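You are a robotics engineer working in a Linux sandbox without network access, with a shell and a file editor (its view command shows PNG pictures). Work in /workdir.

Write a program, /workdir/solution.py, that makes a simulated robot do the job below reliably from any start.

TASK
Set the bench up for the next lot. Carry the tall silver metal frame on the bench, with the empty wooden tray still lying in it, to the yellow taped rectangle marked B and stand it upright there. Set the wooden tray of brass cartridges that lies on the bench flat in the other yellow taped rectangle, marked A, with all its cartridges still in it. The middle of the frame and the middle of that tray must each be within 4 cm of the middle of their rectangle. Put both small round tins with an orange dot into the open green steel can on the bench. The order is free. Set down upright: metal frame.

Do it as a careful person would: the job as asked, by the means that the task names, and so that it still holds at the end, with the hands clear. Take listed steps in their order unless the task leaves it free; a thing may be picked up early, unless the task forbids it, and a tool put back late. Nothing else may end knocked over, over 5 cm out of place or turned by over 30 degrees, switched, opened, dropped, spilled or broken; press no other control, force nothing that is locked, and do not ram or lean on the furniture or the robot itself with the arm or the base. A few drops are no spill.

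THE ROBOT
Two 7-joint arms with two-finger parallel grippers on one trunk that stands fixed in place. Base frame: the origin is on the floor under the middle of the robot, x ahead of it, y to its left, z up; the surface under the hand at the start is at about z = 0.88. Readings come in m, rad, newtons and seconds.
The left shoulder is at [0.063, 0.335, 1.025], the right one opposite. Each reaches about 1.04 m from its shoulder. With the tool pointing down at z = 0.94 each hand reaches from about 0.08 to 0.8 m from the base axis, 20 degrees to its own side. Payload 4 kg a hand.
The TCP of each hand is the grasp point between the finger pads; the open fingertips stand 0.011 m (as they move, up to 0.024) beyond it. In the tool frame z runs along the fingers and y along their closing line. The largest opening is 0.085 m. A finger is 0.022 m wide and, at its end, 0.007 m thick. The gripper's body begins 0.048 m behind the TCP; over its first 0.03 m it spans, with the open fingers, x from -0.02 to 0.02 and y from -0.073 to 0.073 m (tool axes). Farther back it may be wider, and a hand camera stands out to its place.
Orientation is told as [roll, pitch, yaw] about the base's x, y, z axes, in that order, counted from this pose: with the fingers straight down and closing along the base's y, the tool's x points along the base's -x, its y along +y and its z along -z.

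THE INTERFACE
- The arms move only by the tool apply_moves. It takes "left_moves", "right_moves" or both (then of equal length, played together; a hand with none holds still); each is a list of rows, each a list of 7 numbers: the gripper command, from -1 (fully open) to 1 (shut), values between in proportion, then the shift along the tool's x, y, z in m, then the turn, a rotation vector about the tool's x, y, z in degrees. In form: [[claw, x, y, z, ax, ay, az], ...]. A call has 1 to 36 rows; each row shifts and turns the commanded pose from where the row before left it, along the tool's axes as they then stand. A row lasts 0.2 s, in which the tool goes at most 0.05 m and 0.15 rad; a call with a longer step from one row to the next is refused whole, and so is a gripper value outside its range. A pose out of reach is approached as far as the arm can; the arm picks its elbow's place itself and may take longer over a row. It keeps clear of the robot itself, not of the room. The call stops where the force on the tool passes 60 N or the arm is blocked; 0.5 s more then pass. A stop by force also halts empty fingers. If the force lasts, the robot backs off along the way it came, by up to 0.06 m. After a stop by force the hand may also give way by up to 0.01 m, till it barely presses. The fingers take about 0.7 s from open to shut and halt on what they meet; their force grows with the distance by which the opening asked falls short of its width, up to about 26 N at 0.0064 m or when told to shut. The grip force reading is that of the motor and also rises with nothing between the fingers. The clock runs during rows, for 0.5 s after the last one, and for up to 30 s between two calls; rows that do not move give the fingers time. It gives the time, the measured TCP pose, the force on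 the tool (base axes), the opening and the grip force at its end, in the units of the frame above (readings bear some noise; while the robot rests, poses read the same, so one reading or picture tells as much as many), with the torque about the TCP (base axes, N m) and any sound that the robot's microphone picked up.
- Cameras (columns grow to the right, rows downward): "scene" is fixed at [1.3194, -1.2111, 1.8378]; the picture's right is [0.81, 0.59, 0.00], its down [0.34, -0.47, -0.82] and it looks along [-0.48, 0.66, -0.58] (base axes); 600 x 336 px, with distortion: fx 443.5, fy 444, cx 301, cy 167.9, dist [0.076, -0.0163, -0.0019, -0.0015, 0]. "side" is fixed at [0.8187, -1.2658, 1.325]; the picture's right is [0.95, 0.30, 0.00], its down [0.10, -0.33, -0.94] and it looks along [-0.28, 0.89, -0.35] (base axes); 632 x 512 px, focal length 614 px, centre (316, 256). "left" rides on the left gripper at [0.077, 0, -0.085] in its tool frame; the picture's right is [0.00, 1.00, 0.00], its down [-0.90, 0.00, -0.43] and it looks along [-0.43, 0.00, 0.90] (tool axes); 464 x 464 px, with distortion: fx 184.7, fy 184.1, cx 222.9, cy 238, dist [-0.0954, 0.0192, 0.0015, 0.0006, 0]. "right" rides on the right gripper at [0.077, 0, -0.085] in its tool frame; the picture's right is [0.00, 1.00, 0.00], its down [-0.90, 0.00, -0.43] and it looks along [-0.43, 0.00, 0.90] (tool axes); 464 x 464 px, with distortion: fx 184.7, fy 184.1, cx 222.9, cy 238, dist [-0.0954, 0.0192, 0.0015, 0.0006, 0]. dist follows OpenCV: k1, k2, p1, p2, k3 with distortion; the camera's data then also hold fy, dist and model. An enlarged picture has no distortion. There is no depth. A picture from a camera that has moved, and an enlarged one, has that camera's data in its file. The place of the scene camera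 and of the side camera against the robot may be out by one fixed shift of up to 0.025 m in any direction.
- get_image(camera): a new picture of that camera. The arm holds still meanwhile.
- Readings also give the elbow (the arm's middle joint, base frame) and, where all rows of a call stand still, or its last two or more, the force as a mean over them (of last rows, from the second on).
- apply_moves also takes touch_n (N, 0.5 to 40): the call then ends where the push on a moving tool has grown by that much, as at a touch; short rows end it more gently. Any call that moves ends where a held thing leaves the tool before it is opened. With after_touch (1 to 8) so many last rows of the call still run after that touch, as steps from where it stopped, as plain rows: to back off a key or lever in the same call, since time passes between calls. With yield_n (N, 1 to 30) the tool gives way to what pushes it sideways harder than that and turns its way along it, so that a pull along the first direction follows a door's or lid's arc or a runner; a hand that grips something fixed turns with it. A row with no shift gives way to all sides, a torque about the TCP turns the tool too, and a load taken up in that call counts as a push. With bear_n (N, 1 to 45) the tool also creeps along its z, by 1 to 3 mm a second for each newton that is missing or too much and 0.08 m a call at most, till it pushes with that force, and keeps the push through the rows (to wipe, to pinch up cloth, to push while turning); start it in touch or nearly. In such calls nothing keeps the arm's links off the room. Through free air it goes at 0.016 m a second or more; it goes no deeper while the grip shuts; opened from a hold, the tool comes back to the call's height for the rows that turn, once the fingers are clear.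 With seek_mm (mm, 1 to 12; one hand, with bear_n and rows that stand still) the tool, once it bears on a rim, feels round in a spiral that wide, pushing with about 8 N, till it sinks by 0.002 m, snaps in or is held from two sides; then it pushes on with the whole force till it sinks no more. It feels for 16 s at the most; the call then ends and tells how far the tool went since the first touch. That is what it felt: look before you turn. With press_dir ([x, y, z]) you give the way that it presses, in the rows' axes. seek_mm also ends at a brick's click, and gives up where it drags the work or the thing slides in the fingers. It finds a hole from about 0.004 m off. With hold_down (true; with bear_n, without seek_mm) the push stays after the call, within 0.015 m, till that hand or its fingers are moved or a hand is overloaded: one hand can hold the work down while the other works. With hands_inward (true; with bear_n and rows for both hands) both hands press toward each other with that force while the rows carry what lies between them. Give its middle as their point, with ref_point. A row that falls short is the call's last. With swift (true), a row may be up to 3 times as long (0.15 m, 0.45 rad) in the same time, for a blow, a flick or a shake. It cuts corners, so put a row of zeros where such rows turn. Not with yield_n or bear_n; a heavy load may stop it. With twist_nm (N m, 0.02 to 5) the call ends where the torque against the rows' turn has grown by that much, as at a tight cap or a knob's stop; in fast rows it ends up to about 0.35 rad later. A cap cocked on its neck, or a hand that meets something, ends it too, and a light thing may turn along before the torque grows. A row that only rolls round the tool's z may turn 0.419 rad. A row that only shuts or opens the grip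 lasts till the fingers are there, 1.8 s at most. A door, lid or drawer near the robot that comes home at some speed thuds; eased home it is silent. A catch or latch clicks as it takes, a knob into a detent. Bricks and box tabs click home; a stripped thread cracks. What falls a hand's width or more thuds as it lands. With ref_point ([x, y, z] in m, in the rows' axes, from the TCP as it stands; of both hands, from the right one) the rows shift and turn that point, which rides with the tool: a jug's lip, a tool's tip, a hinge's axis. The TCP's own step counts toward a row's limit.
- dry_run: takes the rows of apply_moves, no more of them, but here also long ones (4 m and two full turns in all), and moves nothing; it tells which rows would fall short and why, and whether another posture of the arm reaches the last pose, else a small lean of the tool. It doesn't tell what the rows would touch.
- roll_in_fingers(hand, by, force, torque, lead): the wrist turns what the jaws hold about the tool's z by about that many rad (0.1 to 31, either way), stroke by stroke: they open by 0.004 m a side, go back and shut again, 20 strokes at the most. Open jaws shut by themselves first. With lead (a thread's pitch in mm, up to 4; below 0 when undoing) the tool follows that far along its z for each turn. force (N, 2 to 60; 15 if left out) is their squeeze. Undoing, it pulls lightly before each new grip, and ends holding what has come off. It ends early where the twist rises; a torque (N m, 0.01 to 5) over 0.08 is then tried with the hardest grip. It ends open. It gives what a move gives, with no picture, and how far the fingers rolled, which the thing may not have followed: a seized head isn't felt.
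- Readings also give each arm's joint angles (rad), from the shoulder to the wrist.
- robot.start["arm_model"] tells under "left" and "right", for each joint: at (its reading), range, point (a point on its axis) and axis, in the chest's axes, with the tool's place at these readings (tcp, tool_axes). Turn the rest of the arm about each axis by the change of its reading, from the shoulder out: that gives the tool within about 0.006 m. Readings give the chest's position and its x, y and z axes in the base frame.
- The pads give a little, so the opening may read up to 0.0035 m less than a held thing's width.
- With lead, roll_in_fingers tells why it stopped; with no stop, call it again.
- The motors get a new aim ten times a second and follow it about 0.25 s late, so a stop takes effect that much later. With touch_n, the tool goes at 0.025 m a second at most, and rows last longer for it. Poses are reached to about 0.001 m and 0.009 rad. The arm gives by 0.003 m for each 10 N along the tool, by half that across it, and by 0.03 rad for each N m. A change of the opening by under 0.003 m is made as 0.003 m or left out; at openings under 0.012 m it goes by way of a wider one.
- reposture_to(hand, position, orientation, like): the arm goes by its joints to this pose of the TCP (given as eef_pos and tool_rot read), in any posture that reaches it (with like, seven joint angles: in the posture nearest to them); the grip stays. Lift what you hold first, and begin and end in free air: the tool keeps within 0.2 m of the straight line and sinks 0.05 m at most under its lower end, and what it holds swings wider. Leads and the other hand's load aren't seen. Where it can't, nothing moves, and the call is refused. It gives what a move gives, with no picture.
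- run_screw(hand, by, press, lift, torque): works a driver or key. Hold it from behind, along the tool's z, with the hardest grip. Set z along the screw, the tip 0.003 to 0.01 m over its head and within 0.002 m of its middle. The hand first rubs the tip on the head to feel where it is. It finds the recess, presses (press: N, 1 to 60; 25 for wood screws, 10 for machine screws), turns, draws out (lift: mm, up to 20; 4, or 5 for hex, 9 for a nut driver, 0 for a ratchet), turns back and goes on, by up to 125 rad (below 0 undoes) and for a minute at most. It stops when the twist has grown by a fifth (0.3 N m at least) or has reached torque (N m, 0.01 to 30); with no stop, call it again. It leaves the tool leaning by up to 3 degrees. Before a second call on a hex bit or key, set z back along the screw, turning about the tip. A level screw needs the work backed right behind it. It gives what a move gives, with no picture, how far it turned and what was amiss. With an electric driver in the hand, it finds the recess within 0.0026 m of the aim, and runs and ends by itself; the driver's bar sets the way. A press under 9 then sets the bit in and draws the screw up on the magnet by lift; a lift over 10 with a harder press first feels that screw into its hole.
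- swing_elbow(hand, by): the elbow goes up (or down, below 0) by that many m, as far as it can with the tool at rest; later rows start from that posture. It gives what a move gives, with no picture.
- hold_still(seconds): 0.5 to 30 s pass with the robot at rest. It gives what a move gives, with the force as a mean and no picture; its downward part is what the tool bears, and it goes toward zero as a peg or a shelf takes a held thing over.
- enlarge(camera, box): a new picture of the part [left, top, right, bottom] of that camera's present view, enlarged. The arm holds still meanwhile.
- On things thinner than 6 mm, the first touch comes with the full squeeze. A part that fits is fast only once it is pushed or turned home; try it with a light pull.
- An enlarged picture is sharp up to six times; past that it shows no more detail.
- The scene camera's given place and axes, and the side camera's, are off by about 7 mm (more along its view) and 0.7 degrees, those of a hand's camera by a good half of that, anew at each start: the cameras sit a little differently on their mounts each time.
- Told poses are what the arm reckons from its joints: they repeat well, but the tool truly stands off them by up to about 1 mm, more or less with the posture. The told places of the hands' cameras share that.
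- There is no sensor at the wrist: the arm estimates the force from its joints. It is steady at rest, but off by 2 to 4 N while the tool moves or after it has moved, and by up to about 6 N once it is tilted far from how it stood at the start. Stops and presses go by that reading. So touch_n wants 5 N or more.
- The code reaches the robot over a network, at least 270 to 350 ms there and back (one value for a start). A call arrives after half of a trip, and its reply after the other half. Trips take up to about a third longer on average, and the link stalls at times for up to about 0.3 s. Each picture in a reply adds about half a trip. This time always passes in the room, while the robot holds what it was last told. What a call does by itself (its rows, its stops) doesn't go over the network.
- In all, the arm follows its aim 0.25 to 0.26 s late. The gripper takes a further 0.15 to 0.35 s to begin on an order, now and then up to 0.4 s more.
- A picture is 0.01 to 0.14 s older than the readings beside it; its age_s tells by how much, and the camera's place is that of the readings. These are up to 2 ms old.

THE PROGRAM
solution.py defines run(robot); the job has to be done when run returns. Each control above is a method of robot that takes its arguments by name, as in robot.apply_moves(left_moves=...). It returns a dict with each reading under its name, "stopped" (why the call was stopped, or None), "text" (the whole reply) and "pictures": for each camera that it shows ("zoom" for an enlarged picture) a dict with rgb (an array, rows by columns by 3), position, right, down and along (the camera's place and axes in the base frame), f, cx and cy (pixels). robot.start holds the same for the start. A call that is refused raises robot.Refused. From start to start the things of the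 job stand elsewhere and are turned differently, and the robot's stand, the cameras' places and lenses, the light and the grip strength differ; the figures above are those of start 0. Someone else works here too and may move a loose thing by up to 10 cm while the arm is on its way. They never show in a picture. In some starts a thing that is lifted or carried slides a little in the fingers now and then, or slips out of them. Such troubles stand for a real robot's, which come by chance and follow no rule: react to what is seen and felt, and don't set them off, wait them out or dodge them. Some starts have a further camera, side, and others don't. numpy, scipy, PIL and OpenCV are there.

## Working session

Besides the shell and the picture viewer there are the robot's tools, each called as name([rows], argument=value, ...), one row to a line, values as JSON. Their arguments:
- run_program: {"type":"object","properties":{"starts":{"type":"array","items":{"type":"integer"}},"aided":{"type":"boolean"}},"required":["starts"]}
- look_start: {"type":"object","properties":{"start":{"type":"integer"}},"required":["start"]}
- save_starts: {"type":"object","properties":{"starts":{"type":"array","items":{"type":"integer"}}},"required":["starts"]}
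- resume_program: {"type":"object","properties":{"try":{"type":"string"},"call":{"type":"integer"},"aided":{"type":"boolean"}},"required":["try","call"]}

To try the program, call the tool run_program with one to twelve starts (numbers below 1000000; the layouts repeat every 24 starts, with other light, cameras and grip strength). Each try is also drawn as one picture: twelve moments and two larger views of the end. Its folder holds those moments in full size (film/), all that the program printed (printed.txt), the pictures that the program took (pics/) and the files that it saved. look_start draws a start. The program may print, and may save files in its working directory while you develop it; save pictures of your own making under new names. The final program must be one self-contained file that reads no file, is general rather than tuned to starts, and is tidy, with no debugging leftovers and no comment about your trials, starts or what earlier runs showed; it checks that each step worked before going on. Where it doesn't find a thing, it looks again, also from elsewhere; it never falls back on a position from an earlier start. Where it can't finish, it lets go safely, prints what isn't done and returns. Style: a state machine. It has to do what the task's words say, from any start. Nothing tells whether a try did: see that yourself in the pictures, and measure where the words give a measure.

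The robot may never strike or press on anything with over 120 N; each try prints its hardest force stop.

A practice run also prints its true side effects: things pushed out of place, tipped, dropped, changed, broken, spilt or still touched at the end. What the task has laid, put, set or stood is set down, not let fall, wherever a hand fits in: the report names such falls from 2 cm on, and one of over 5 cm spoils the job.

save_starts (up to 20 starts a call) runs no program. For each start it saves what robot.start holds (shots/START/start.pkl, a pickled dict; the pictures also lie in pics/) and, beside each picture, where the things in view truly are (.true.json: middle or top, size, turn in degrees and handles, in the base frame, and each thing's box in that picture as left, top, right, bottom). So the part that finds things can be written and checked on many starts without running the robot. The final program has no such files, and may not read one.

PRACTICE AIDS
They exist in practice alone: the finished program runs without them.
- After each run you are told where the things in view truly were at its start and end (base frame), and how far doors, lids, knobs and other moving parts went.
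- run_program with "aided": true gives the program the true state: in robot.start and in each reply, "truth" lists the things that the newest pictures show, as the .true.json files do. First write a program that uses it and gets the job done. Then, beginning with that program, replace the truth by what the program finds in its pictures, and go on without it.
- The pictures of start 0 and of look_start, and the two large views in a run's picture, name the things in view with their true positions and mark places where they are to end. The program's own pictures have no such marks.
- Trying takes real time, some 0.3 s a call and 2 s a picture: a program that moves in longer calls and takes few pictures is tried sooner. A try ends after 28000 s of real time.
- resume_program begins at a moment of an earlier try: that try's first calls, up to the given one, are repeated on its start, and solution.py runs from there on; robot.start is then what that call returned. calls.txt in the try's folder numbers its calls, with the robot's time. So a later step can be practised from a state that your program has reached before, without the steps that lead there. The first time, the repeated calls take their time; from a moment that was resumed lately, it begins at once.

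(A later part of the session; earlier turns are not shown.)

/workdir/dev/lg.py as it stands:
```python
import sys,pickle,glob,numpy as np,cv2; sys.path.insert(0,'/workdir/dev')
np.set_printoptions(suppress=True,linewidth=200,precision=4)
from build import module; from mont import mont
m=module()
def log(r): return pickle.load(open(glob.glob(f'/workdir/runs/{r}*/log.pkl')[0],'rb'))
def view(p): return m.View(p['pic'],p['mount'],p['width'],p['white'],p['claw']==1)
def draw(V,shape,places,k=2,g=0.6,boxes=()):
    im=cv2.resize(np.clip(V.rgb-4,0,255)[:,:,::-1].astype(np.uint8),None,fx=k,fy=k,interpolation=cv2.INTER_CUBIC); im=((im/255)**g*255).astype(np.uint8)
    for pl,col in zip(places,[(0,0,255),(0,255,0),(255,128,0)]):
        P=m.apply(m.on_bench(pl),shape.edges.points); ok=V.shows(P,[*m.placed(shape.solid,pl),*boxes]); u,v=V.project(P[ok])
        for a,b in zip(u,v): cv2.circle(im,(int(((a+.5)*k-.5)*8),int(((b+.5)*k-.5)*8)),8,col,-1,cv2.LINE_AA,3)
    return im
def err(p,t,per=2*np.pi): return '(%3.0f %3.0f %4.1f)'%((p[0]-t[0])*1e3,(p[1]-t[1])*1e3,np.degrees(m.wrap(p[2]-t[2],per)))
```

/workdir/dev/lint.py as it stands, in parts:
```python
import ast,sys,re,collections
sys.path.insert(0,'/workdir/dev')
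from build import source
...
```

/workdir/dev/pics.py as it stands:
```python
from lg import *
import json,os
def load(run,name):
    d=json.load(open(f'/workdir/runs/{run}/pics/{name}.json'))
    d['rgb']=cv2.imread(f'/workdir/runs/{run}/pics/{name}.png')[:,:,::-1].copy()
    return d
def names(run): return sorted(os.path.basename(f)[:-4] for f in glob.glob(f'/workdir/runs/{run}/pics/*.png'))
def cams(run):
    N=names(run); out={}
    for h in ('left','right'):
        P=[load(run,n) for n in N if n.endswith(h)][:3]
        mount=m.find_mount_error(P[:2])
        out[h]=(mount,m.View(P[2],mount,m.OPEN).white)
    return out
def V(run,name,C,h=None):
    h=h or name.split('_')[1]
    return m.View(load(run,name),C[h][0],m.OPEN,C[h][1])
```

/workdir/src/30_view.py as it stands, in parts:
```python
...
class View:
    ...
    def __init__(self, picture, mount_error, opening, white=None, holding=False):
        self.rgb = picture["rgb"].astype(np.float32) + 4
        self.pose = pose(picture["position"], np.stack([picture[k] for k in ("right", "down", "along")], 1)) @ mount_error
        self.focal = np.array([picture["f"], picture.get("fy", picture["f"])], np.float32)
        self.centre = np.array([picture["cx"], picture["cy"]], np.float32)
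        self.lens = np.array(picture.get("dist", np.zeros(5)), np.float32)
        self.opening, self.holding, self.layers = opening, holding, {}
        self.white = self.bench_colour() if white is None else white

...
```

run_program(starts=[180,181,182,183,184,185,186,187,188,189,190,191])

```text
start 180: the program ran to its end; ended at 426 s after 191 calls; force stops 0; side effects: none; picture: runs/039_start180/film.png
truly, at the start (base frame, m): metal frame middle [0.537, -0.095, 1.045], turned -54.0 degrees; taped spot B top [0.85, 0.07, 0.88], turned -90.0 degrees; part-filled wooden tray middle [0.664, -0.56, 0.893], turned 117.0 degrees; taped spot A top [0.85, -0.2, 0.88], turned -90.0 degrees; orange-dot desiccant tin middle [0.622, 0.419, 0.887], turned 116.0 degrees; orange-dot desiccant tin middle [0.445, 0.448, 0.887], turned 133.0 degrees; empty wooden tray middle [0.537, -0.095, 0.897], turned -54.0 degrees
truly, at the end (base frame, m): metal frame middle [0.834, 0.058, 1.045], turned -71.0 degrees; taped spot B top [0.85, 0.07, 0.88], turned -90.0 degrees; part-filled wooden tray middle [0.845, -0.194, 0.893], turned 90.0 degrees; taped spot A top [0.85, -0.2, 0.88], turned -90.0 degrees; orange-dot desiccant tin middle [0.857, 0.291, 0.891], turned 42.0 degrees; orange-dot desiccant tin middle [0.799, 0.29, 0.891], turned -133.0 degrees
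truly, parts that move: can lid turns from 0 (shut) to 103 (open) degrees: 103 at the start, 103 to 103 on the way, 103 at the end; can latch turns from 0 (shut) to 70 (open) degrees: -0 at the start, -0 to -0 on the way, -0 at the end; bench scale tare button slides from 0 (shut) to 2 (open) mm: -0 at the start, -0 to -0 on the way, -0 at the end; left bench drawer slides from 0 (shut) to 360 (open) mm: 0 at the start, 0 to 0 on the way, 0 at the end; right bench drawer slides from 0 (shut) to 360 (open) mm: 0 at the start, 0 to 0 on the way, 0 at the end; main switch turns from -45 (shut) to 45 (open) degrees: 45 at the start, 45 to 45 on the way, 45 at the end
Setback in bring_tin: stopped (left hand): the held thing left the tool; the commanded pose is now the measured one
Setback in carry_frame: stopped in row 1 (right hand): the force on the tool changed by as much as was asked; the commanded pose now lies on the row's line, as far along as the tool got
The bench is set up.

start 181: the program ran to its end; ended at 488 s after 218 calls; force stops 0; side effects: none; picture: runs/039_start181/film.png
truly, at the start (base frame, m): metal frame middle [0.425, 0.117, 1.045], turned -133.0 degrees; taped spot B top [0.8, 0.12, 0.88], turned -90.0 degrees; part-filled wooden tray middle [0.59, -0.437, 0.893], turned 180.0 degrees; taped spot A top [0.8, -0.15, 0.88], turned -90.0 degrees; orange-dot desiccant tin middle [0.4, 0.416, 0.887], turned 106.0 degrees; orange-dot desiccant tin middle [0.486, 0.594, 0.887], turned -3.0 degrees; empty wooden tray middle [0.425, 0.117, 0.897], turned -133.0 degrees
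truly, at the end (base frame, m): metal frame middle [0.81, 0.109, 1.045], turned 117.0 degrees; taped spot B top [0.8, 0.12, 0.88], turned -90.0 degrees; part-filled wooden tray middle [0.81, -0.151, 0.893], turned 90.0 degrees; taped spot A top [0.8, -0.15, 0.88], turned -90.0 degrees; orange-dot desiccant tin middle [0.78, 0.324, 0.891], turned 119.0 degrees; lot 2208 steel can top [0.786, 0.342, 0.883], turned 85.0 degrees; orange-dot desiccant tin middle [0.722, 0.329, 0.891], turned -29.0 degrees
truly, parts that move: can latch turns from 0 (shut) to 70 (open) degrees: -0 at the start, -0 to -0 on the way, -0 at the end; bench scale tare button slides from 0 (shut) to 2 (open) mm: -0 at the start, -0 to -0 on the way, -0 at the end; can lid turns from 0 (shut) to 103 (open) degrees: 103 at the start, 103 to 103 on the way, 103 at the end; left bench drawer slides from 0 (shut) to 360 (open) mm: 0 at the start, 0 to 0 on the way, 0 at the end; reset button slides from 0 (shut) to 4 (open) mm: -0 at the start, -0 to -0 on the way, -0 at the end
Setback in bring_tin: stopped in row 6 (left hand): the held thing left the tool; the commanded pose is now the measured one
The bench is set up.

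start 182: the program ran to its end; ended at 409 s after 174 calls; force stops 0; side effects: none; picture: runs/039_start182/film.png
truly, at the start (base frame, m): metal frame middle [0.448, -0.08, 1.045], turned 164.0 degrees; taped spot B top [0.8, 0.12, 0.88], turned -90.0 degrees; part-filled wooden tray middle [0.666, -0.47, 0.893], turned 59.0 degrees; taped spot A top [0.8, -0.15, 0.88], turned -90.0 degrees; orange-dot desiccant tin middle [0.434, 0.213, 0.887], turned 178.0 degrees; lot 2208 steel can top [0.8, 0.36, 0.883], turned 90.0 degrees; orange-dot desiccant tin middle [0.433, 0.493, 0.887], turned -113.0 degrees; empty wooden tray middle [0.448, -0.08, 0.897], turned 164.0 degrees
truly, at the end (base frame, m): metal frame middle [0.803, 0.121, 1.045], turned 115.0 degrees; taped spot B top [0.8, 0.12, 0.88], turned -90.0 degrees; part-filled wooden tray middle [0.795, -0.151, 0.893], turned 90.0 degrees; taped spot A top [0.8, -0.15, 0.88], turned -90.0 degrees; orange-dot desiccant tin middle [0.798, 0.338, 0.891], turned -158.0 degrees; lot 2208 steel can top [0.8, 0.36, 0.883], turned 90.0 degrees; orange-dot desiccant tin middle [0.74, 0.341, 0.891], turned -117.0 degrees
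truly, parts that move: can lid turns from 0 (shut) to 103 (open) degrees: 103 at the start, 103 to 103 on the way, 103 at the end; bench scale tare button slides from 0 (shut) to 2 (open) mm: -0 at the start, -0 to -0 on the way, -0 at the end; can latch turns from 0 (shut) to 70 (open) degrees: -0 at the start, -0 to -0 on the way, -0 at the end; left bench drawer slides from 0 (shut) to 360 (open) mm: 0 at the start, 0 to 0 on the way, 0 at the end; right bench drawer slides from 0 (shut) to 360 (open) mm: 0 at the start, 0 to 0 on the way, 0 at the end
Setback in grasp: the tin is not where it was seen before
The bench is set up.

start 183: the program ran to its end; ended at 727 s after 353 calls; force stops 0; side effects: none; picture: runs/039_start183/film.png
truly, at the start (base frame, m): metal frame middle [0.402, -0.192, 1.045], turned -37.0 degrees; taped spot B top [0.75, 0.02, 0.88], turned -90.0 degrees; part-filled wooden tray middle [0.465, -0.504, 0.893], turned -121.0 degrees; taped spot A top [0.75, -0.25, 0.88], turned -90.0 degrees; orange-dot desiccant tin middle [0.337, 0.012, 0.887], turned -34.0 degrees; lot 2208 steel can top [0.75, 0.26, 0.883], turned 90.0 degrees; orange-dot desiccant tin middle [0.478, 0.136, 0.887], turned -87.0 degrees; empty wooden tray middle [0.402, -0.192, 0.897], turned -37.0 degrees; brass cartridge middle [0.391, -0.459, 0.893], turned -29.0 degrees
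truly, at the end (base frame, m): metal frame middle [0.75, 0.018, 1.045], turned -59.0 degrees; taped spot B top [0.75, 0.02, 0.88], turned -90.0 degrees; part-filled wooden tray middle [0.751, -0.249, 0.893], turned -90.0 degrees; taped spot A top [0.75, -0.25, 0.88], turned -90.0 degrees; orange-dot desiccant tin middle [0.73, 0.24, 0.891], turned 35.0 degrees; lot 2208 steel can top [0.75, 0.26, 0.883], turned 90.0 degrees; orange-dot desiccant tin middle [0.788, 0.238, 0.891], turned -68.0 degrees
truly, parts that move: bench scale tare button slides from 0 (shut) to 2 (open) mm: -0 at the start, -0 to -0 on the way, -0 at the end; can lid turns from 0 (shut) to 103 (open) degrees: 103 at the start, 103 to 103 on the way, 103 at the end; can latch turns from 0 (shut) to 70 (open) degrees: -0 at the start, -0 to -0 on the way, -0 at the end; left bench drawer slides from 0 (shut) to 360 (open) mm: 0 at the start, 0 to 0 on the way, 0 at the end; right bench drawer slides from 0 (shut) to 360 (open) mm: 0 at the start, 0 to 0 on the way, 0 at the end
Setback in bring_tin: stopped (left hand): the held thing left the tool; the commanded pose is now the measured one
Setback in grasp: the jaws are 0.000 m apart, so they do not hold the tin
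Setback in bring_tin: stopped in row 7 (left hand): the held thing left the tool; the commanded pose is now the measured one
Setback in bring_tin: stopped (left hand): the held thing left the tool; the commanded pose is now the measured one
The bench is set up.

start 184: the program ran to its end; ended at 624 s after 278 calls; force stops 0; side effects: none; picture: runs/039_start184/film.png
truly, at the start (base frame, m): metal frame middle [0.455, -0.157, 1.045], turned 84.0 degrees; taped spot B top [0.8, 0.07, 0.88], turned -90.0 degrees; part-filled wooden tray middle [0.467, -0.571, 0.893], turned 158.0 degrees; taped spot A top [0.8, -0.2, 0.88], turned -90.0 degrees; orange-dot desiccant tin middle [0.48, 0.164, 0.887], turned -131.0 degrees; orange-dot desiccant tin middle [0.547, 0.484, 0.887], turned -110.0 degrees; can lid middle [0.548, 0.255, 1.209], turned to 103.0 degrees (shut 0.0, open 103.0); can latch middle [0.556, 0.256, 1.372], turned to -0.0 degrees (shut 0.0, open 70.0); empty wooden tray middle [0.455, -0.157, 0.897], turned 84.0 degrees
truly, at the end (base frame, m): metal frame middle [0.801, 0.068, 1.045], turned 123.0 degrees; taped spot B top [0.8, 0.07, 0.88], turned -90.0 degrees; part-filled wooden tray middle [0.801, -0.2, 0.893], turned 90.0 degrees; taped spot A top [0.8, -0.2, 0.88], turned -90.0 degrees; orange-dot desiccant tin middle [0.783, 0.264, 0.891], turned 151.0 degrees; orange-dot desiccant tin middle [0.718, 0.258, 0.891], turned -116.0 degrees; can latch middle [0.556, 0.256, 1.372], turned to -0.0 degrees (shut 0.0, open 70.0); can lid middle [0.548, 0.255, 1.209], turned to 103.0 degrees (shut 0.0, open 103.0)
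truly, parts that move: can lid turns from 0 (shut) to 103 (open) degrees: 103 at the start, 103 to 103 on the way, 103 at the end; can latch turns from 0 (shut) to 70 (open) degrees: -0 at the start, -0 to -0 on the way, -0 at the end; bench scale tare button slides from 0 (shut) to 2 (open) mm: -0 at the start, -0 to -0 on the way, -0 at the end; left bench drawer slides from 0 (shut) to 360 (open) mm: 0 at the start, 0 to 0 on the way, 0 at the end; right bench drawer slides from 0 (shut) to 360 (open) mm: 0 at the start, 0 to 0 on the way, 0 at the end; grey belt start button slides from 0 (shut) to 4 (open) mm: -0 at the start, -0 to -0 on the way, -0 at the end
Setback in bring_tin: stopped in row 6 (left hand): the held thing left the tool; the commanded pose is now the measured one
Setback in carry_frame: stopped in row 5 (left hand): the held thing left the tool; the commanded pose is now the measured one
Setback in carry_frame: the hand does not bear the frame's weight
Setback in carry_frame: the hand does not bear the frame's weight
The bench is set up.

start 185: the program ran to its end; ended at 456 s after 198 calls; force stops 0; side effects: none; picture: runs/039_start185/film.png
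truly, at the start (base frame, m): metal frame middle [0.441, -0.105, 1.045], turned 1.0 degrees; taped spot B top [0.75, 0.07, 0.88], turned -90.0 degrees; part-filled wooden tray middle [0.419, -0.582, 0.893], turned -91.0 degrees; taped spot A top [0.75, -0.2, 0.88], turned -90.0 degrees; orange-dot desiccant tin middle [0.475, 0.09, 0.887], turned 129.0 degrees; orange-dot desiccant tin middle [0.472, 0.408, 0.887], turned -1.0 degrees; empty wooden tray middle [0.441, -0.105, 0.897], turned 1.0 degrees
truly, at the end (base frame, m): metal frame middle [0.741, 0.058, 1.045], turned 65.0 degrees; taped spot B top [0.75, 0.07, 0.88], turned -90.0 degrees; part-filled wooden tray middle [0.746, -0.201, 0.893], turned -90.0 degrees; taped spot A top [0.75, -0.2, 0.88], turned -90.0 degrees; orange-dot desiccant tin middle [0.81, 0.245, 0.891], turned 153.0 degrees; lot 2208 steel can top [0.808, 0.264, 0.883], turned 88.0 degrees; orange-dot desiccant tin middle [0.754, 0.248, 0.891], turned -12.0 degrees
truly, parts that move: bench scale tare button slides from 0 (shut) to 2 (open) mm: -0 at the start, -0 to -0 on the way, -0 at the end; can lid turns from 0 (shut) to 103 (open) degrees: 103 at the start, 103 to 103 on the way, 103 at the end; left bench drawer slides from 0 (shut) to 360 (open) mm: 0 at the start, 0 to 0 on the way, 0 at the end; can latch turns from 0 (shut) to 70 (open) degrees: -0 at the start, -0 to -0 on the way, -0 at the end
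The bench is set up.

start 186: the program ran to its end; ended at 351 s after 157 calls; force stops 0; side effects: none; picture: runs/039_start186/film.png
truly, at the start (base frame, m): metal frame middle [0.627, 0.074, 1.045], turned -175.0 degrees; taped spot B top [0.85, 0.07, 0.88], turned -90.0 degrees; part-filled wooden tray middle [0.716, -0.564, 0.893], turned -5.0 degrees; taped spot A top [0.85, -0.2, 0.88], turned -90.0 degrees; orange-dot desiccant tin middle [0.466, 0.059, 0.887], turned 166.0 degrees; orange-dot desiccant tin middle [0.603, 0.456, 0.887], turned 94.0 degrees
truly, at the end (base frame, m): metal frame middle [0.85, 0.072, 1.045], turned -133.0 degrees; taped spot B top [0.85, 0.07, 0.88], turned -90.0 degrees; part-filled wooden tray middle [0.851, -0.199, 0.893], turned 90.0 degrees; taped spot A top [0.85, -0.2, 0.88], turned -90.0 degrees; orange-dot desiccant tin middle [0.86, 0.29, 0.891], turned -159.0 degrees; lot 2208 steel can top [0.85, 0.31, 0.883], turned 90.0 degrees; orange-dot desiccant tin middle [0.8, 0.29, 0.891], turned 55.0 degrees
truly, parts that move: bench scale tare button slides from 0 (shut) to 2 (open) mm: -0 at the start, -0 to -0 on the way, -0 at the end; left bench drawer slides from 0 (shut) to 360 (open) mm: 0 at the start, 0 to 0 on the way, 0 at the end; can lid turns from 0 (shut) to 103 (open) degrees: 103 at the start, 103 to 103 on the way, 103 at the end; can latch turns from 0 (shut) to 70 (open) degrees: -0 at the start, -0 to -0 on the way, -0 at the end; right bench drawer slides from 0 (shut) to 360 (open) mm: 0 at the start, 0 to 0 on the way, 0 at the end
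The bench is set up.

start 187: the program ran to its end; ended at 646 s after 273 calls; force stops 0; side effects: none; picture: runs/039_start187/film.png
truly, at the start (base frame, m): metal frame middle [0.49, -0.019, 1.045], turned -134.0 degrees; taped spot B top [0.8, 0.07, 0.88], turned -90.0 degrees; part-filled wooden tray middle [0.594, -0.608, 0.893], turned -100.0 degrees; taped spot A top [0.8, -0.2, 0.88], turned -90.0 degrees; orange-dot desiccant tin middle [0.476, 0.182, 0.887], turned 29.0 degrees; orange-dot desiccant tin middle [0.524, 0.283, 0.887], turned 178.0 degrees; can lid middle [0.66, 0.304, 1.209], turned to 103.0 degrees (shut 0.0, open 103.0); can latch middle [0.668, 0.303, 1.372], turned to -0.0 degrees (shut 0.0, open 70.0); empty wooden tray middle [0.49, -0.019, 0.897], turned -134.0 degrees
truly, at the end (base frame, m): metal frame middle [0.796, 0.061, 1.045], turned 117.0 degrees; taped spot B top [0.8, 0.07, 0.88], turned -90.0 degrees; part-filled wooden tray middle [0.808, -0.195, 0.893], turned -90.0 degrees; taped spot A top [0.8, -0.2, 0.88], turned -90.0 degrees; orange-dot desiccant tin middle [0.797, 0.338, 0.891], turned 8.0 degrees; orange-dot desiccant tin middle [0.797, 0.333, 0.905], turned 170.0 degrees; can latch middle [0.668, 0.303, 1.372], turned to -0.0 degrees (shut 0.0, open 70.0); can lid middle [0.66, 0.304, 1.209], turned to 103.0 degrees (shut 0.0, open 103.0)
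truly, parts that move: can lid turns from 0 (shut) to 103 (open) degrees: 103 at the start, 103 to 103 on the way, 103 at the end; can latch turns from 0 (shut) to 70 (open) degrees: -0 at the start, -0 to -0 on the way, -0 at the end; bench scale tare button slides from 0 (shut) to 2 (open) mm: -0 at the start, -0 to -0 on the way, -0 at the end; left bench drawer slides from 0 (shut) to 360 (open) mm: 0 at the start, 0 to 0 on the way, 0 at the end; spray bottle trigger turns from 0 (shut) to 20 (open) degrees: -0 at the start, -0 to -0 on the way, -0 at the end; reset button slides from 0 (shut) to 4 (open) mm: -0 at the start, -0 to -0 on the way, -0 at the end; tray belt start button slides from 0 (shut) to 4 (open) mm: -0 at the start, -0 to -0 on the way, -0 at the end; blue belt start button slides from 0 (shut) to 4 (open) mm: -0 at the start, -0 to -0 on the way, -0 at the end
Setback in bring_tin: stopped in row 8 (left hand): the held thing left the tool; the commanded pose is now the measured one
Setback in bring_tin: stopped (left hand): the held thing left the tool; the commanded pose is now the measured one
The bench is set up.

start 188: the program ran to its end; ended at 516 s after 231 calls; force stops 0; side effects: none; picture: runs/039_start188/film.png
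truly, at the start (base frame, m): metal frame middle [0.641, 0.088, 1.045], turned 9.0 degrees; taped spot B top [0.85, 0.07, 0.88], turned -90.0 degrees; part-filled wooden tray middle [0.706, -0.588, 0.893], turned -166.0 degrees; taped spot A top [0.85, -0.2, 0.88], turned -90.0 degrees; orange-dot desiccant tin middle [0.445, 0.003, 0.887], turned -118.0 degrees; orange-dot desiccant tin middle [0.512, 0.37, 0.887], turned -127.0 degrees
truly, at the end (base frame, m): metal frame middle [0.851, 0.059, 1.045], turned -70.0 degrees; taped spot B top [0.85, 0.07, 0.88], turned -90.0 degrees; part-filled wooden tray middle [0.853, -0.195, 0.893], turned -90.0 degrees; taped spot A top [0.85, -0.2, 0.88], turned -90.0 degrees; orange-dot desiccant tin middle [0.987, 0.271, 0.905], turned -94.0 degrees; orange-dot desiccant tin middle [0.999, 0.264, 0.891], turned -162.0 degrees
truly, parts that move: can lid turns from 0 (shut) to 103 (open) degrees: 103 at the start, 103 to 103 on the way, 103 at the end; can latch turns from 0 (shut) to 70 (open) degrees: -0 at the start, -0 to -0 on the way, -0 at the end; left bench drawer slides from 0 (shut) to 360 (open) mm: 0 at the start, 0 to 0 on the way, 0 at the end; bench scale tare button slides from 0 (shut) to 2 (open) mm: -0 at the start, -0 to -0 on the way, -0 at the end; right bench drawer slides from 0 (shut) to 360 (open) mm: 0 at the start, 0 to 0 on the way, 0 at the end; reset button slides from 0 (shut) to 4 (open) mm: -0 at the start, -0 to -0 on the way, -0 at the end; tray belt jog button slides from 0 (shut) to 4 (open) mm: -0 at the start, -0 to -0 on the way, -0 at the end; grey belt start button slides from 0 (shut) to 4 (open) mm: -0 at the start, -0 to -0 on the way, -0 at the end
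Setback in grasp: the jaws are 0.000 m apart, so they do not hold the tin
The bench is set up.

start 189: the program ran to its end; ended at 454 s after 196 calls; force stops 0; side effects: none; picture: runs/039_start189/film.png
truly, at the start (base frame, m): metal frame middle [0.44, -0.225, 1.045], turned 116.0 degrees; taped spot B top [0.8, 0.07, 0.88], turned -90.0 degrees; part-filled wooden tray middle [0.762, -0.412, 0.893], turned -92.0 degrees; taped spot A top [0.8, -0.2, 0.88], turned -90.0 degrees; orange-dot desiccant tin middle [0.518, 0.105, 0.887], turned 155.0 degrees; orange-dot desiccant tin middle [0.574, 0.188, 0.887], turned 3.0 degrees; empty wooden tray middle [0.44, -0.225, 0.897], turned 116.0 degrees
truly, at the end (base frame, m): metal frame middle [0.791, 0.076, 1.045], turned 76.0 degrees; taped spot B top [0.8, 0.07, 0.88], turned -90.0 degrees; part-filled wooden tray middle [0.791, -0.197, 0.893], turned -90.0 degrees; taped spot A top [0.8, -0.2, 0.88], turned -90.0 degrees; orange-dot desiccant tin middle [0.728, 0.263, 0.891], turned -162.0 degrees; lot 2208 steel can top [0.782, 0.278, 0.883], turned 84.0 degrees; orange-dot desiccant tin middle [0.792, 0.257, 0.891], turned 55.0 degrees
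truly, parts that move: can latch turns from 0 (shut) to 70 (open) degrees: -0 at the start, -0 to -0 on the way, -0 at the end; can lid turns from 0 (shut) to 103 (open) degrees: 103 at the start, 103 to 103 on the way, 103 at the end; bench scale tare button slides from 0 (shut) to 2 (open) mm: -0 at the start, -0 to -0 on the way, -0 at the end; left bench drawer slides from 0 (shut) to 360 (open) mm: 0 at the start, 0 to 0 on the way, 0 at the end
The bench is set up.

start 190: the program ran to its end; ended at 437 s after 196 calls; force stops 0; side effects: none; picture: runs/039_start190/film.png
truly, at the start (base frame, m): metal frame middle [0.458, 0.061, 1.045], turned 69.0 degrees; taped spot B top [0.8, 0.07, 0.88], turned -90.0 degrees; part-filled wooden tray middle [0.537, -0.315, 0.893], turned -29.0 degrees; taped spot A top [0.8, -0.2, 0.88], turned -90.0 degrees; orange-dot desiccant tin middle [0.562, 0.238, 0.887], turned 90.0 degrees; orange-dot desiccant tin middle [0.501, 0.546, 0.887], turned 148.0 degrees; empty wooden tray middle [0.458, 0.061, 0.897], turned 69.0 degrees; brass cartridge middle [0.578, -0.239, 0.893], turned 64.0 degrees
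truly, at the end (base frame, m): metal frame middle [0.798, 0.069, 1.045], turned 117.0 degrees; taped spot B top [0.8, 0.07, 0.88], turned -90.0 degrees; part-filled wooden tray middle [0.803, -0.202, 0.893], turned 90.0 degrees; taped spot A top [0.8, -0.2, 0.88], turned -90.0 degrees; orange-dot desiccant tin middle [0.806, 0.291, 0.891], turned 103.0 degrees; lot 2208 steel can top [0.8, 0.31, 0.883], turned 90.0 degrees; orange-dot desiccant tin middle [0.753, 0.291, 0.891], turned 125.0 degrees
truly, parts that move: bench scale tare button slides from 0 (shut) to 2 (open) mm: -0 at the start, -0 to -0 on the way, -0 at the end; left bench drawer slides from 0 (shut) to 360 (open) mm: 0 at the start, 0 to 0 on the way, 0 at the end; can lid turns from 0 (shut) to 103 (open) degrees: 103 at the start, 103 to 103 on the way, 103 at the end; can latch turns from 0 (shut) to 70 (open) degrees: -0 at the start, -0 to -0 on the way, -0 at the end
The bench is set up.

start 191: the program ran to its end; ended at 431 s after 193 calls; force stops 0; side effects: none; picture: runs/039_start191/film.png
truly, at the start (base frame, m): metal frame middle [0.519, -0.111, 1.045], turned 174.0 degrees; taped spot B top [0.75, 0.07, 0.88], turned -90.0 degrees; part-filled wooden tray middle [0.569, -0.568, 0.893], turned 91.0 degrees; taped spot A top [0.75, -0.2, 0.88], turned -90.0 degrees; orange-dot desiccant tin middle [0.482, 0.166, 0.887], turned 61.0 degrees; orange-dot desiccant tin middle [0.367, 0.378, 0.887], turned -21.0 degrees; empty wooden tray middle [0.519, -0.111, 0.897], turned 174.0 degrees
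truly, at the end (base frame, m): metal frame middle [0.75, 0.05, 1.045], turned 122.0 degrees; taped spot B top [0.75, 0.07, 0.88], turned -90.0 degrees; part-filled wooden tray middle [0.75, -0.2, 0.893], turned 89.0 degrees; taped spot A top [0.75, -0.2, 0.88], turned -90.0 degrees; orange-dot desiccant tin middle [0.791, 0.259, 0.891], turned 81.0 degrees; lot 2208 steel can top [0.849, 0.278, 0.883], turned 89.0 degrees; orange-dot desiccant tin middle [0.854, 0.257, 0.891], turned -29.0 degrees
truly, parts that move: bench scale tare button slides from 0 (shut) to 2 (open) mm: -0 at the start, -0 to -0 on the way, -0 at the end; can lid turns from 0 (shut) to 103 (open) degrees: 103 at the start, 103 to 103 on the way, 103 at the end; left bench drawer slides from 0 (shut) to 360 (open) mm: 0 at the start, 0 to 0 on the way, 0 at the end; can latch turns from 0 (shut) to 70 (open) degrees: -0 at the start, -0 to -0 on the way, -0 at the end; right bench drawer slides from 0 (shut) to 360 (open) mm: 0 at the start, 0 to 0 on the way, 0 at the end; reset button slides from 0 (shut) to 4 (open) mm: -0 at the start, -0 to -0 on the way, -0 at the end
The bench is set up.
```

```bash
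cd /workdir && cat > dev/ends.py <<'E'
import sys,os
sys.path.insert(0,'/workdir/dev')
from pics import *
ims=[]
for d in sorted(glob.glob(f'/workdir/runs/{sys.argv[1]}_start*')):
    run=os.path.basename(d); N=names(run)
    r=[n for n in N if n.endswith('right') and np.linalg.norm(np.subtract(json.load(open(f'{d}/pics/{n}.json'))['position'],[.332,-.268,1.547]))<.03][-1]
    z=[n for n in N if n.endswith('zoom') and n>r]
    a=cv2.resize(cv2.imread(f'{d}/pics/{r}.png')[50:230,60:290],(256,200),interpolation=cv2.INTER_CUBIC)
    b=cv2.resize(cv2.imread(f'{d}/pics/{z[0]}.png'),(200,200),interpolation=cv2.INTER_AREA)
    im=np.hstack([a,b]); cv2.putText(im,run[-3:],(4,20),0,.7,(0,255,255),2); ims.append(im)
cv2.imwrite('/workdir/v/ends.png',np.vstack([np.hstack(ims[k:k+3]) for k in range(0,len(ims),3)]))
E
python3 dev/ends.py 039
```

```text
(no output)
```

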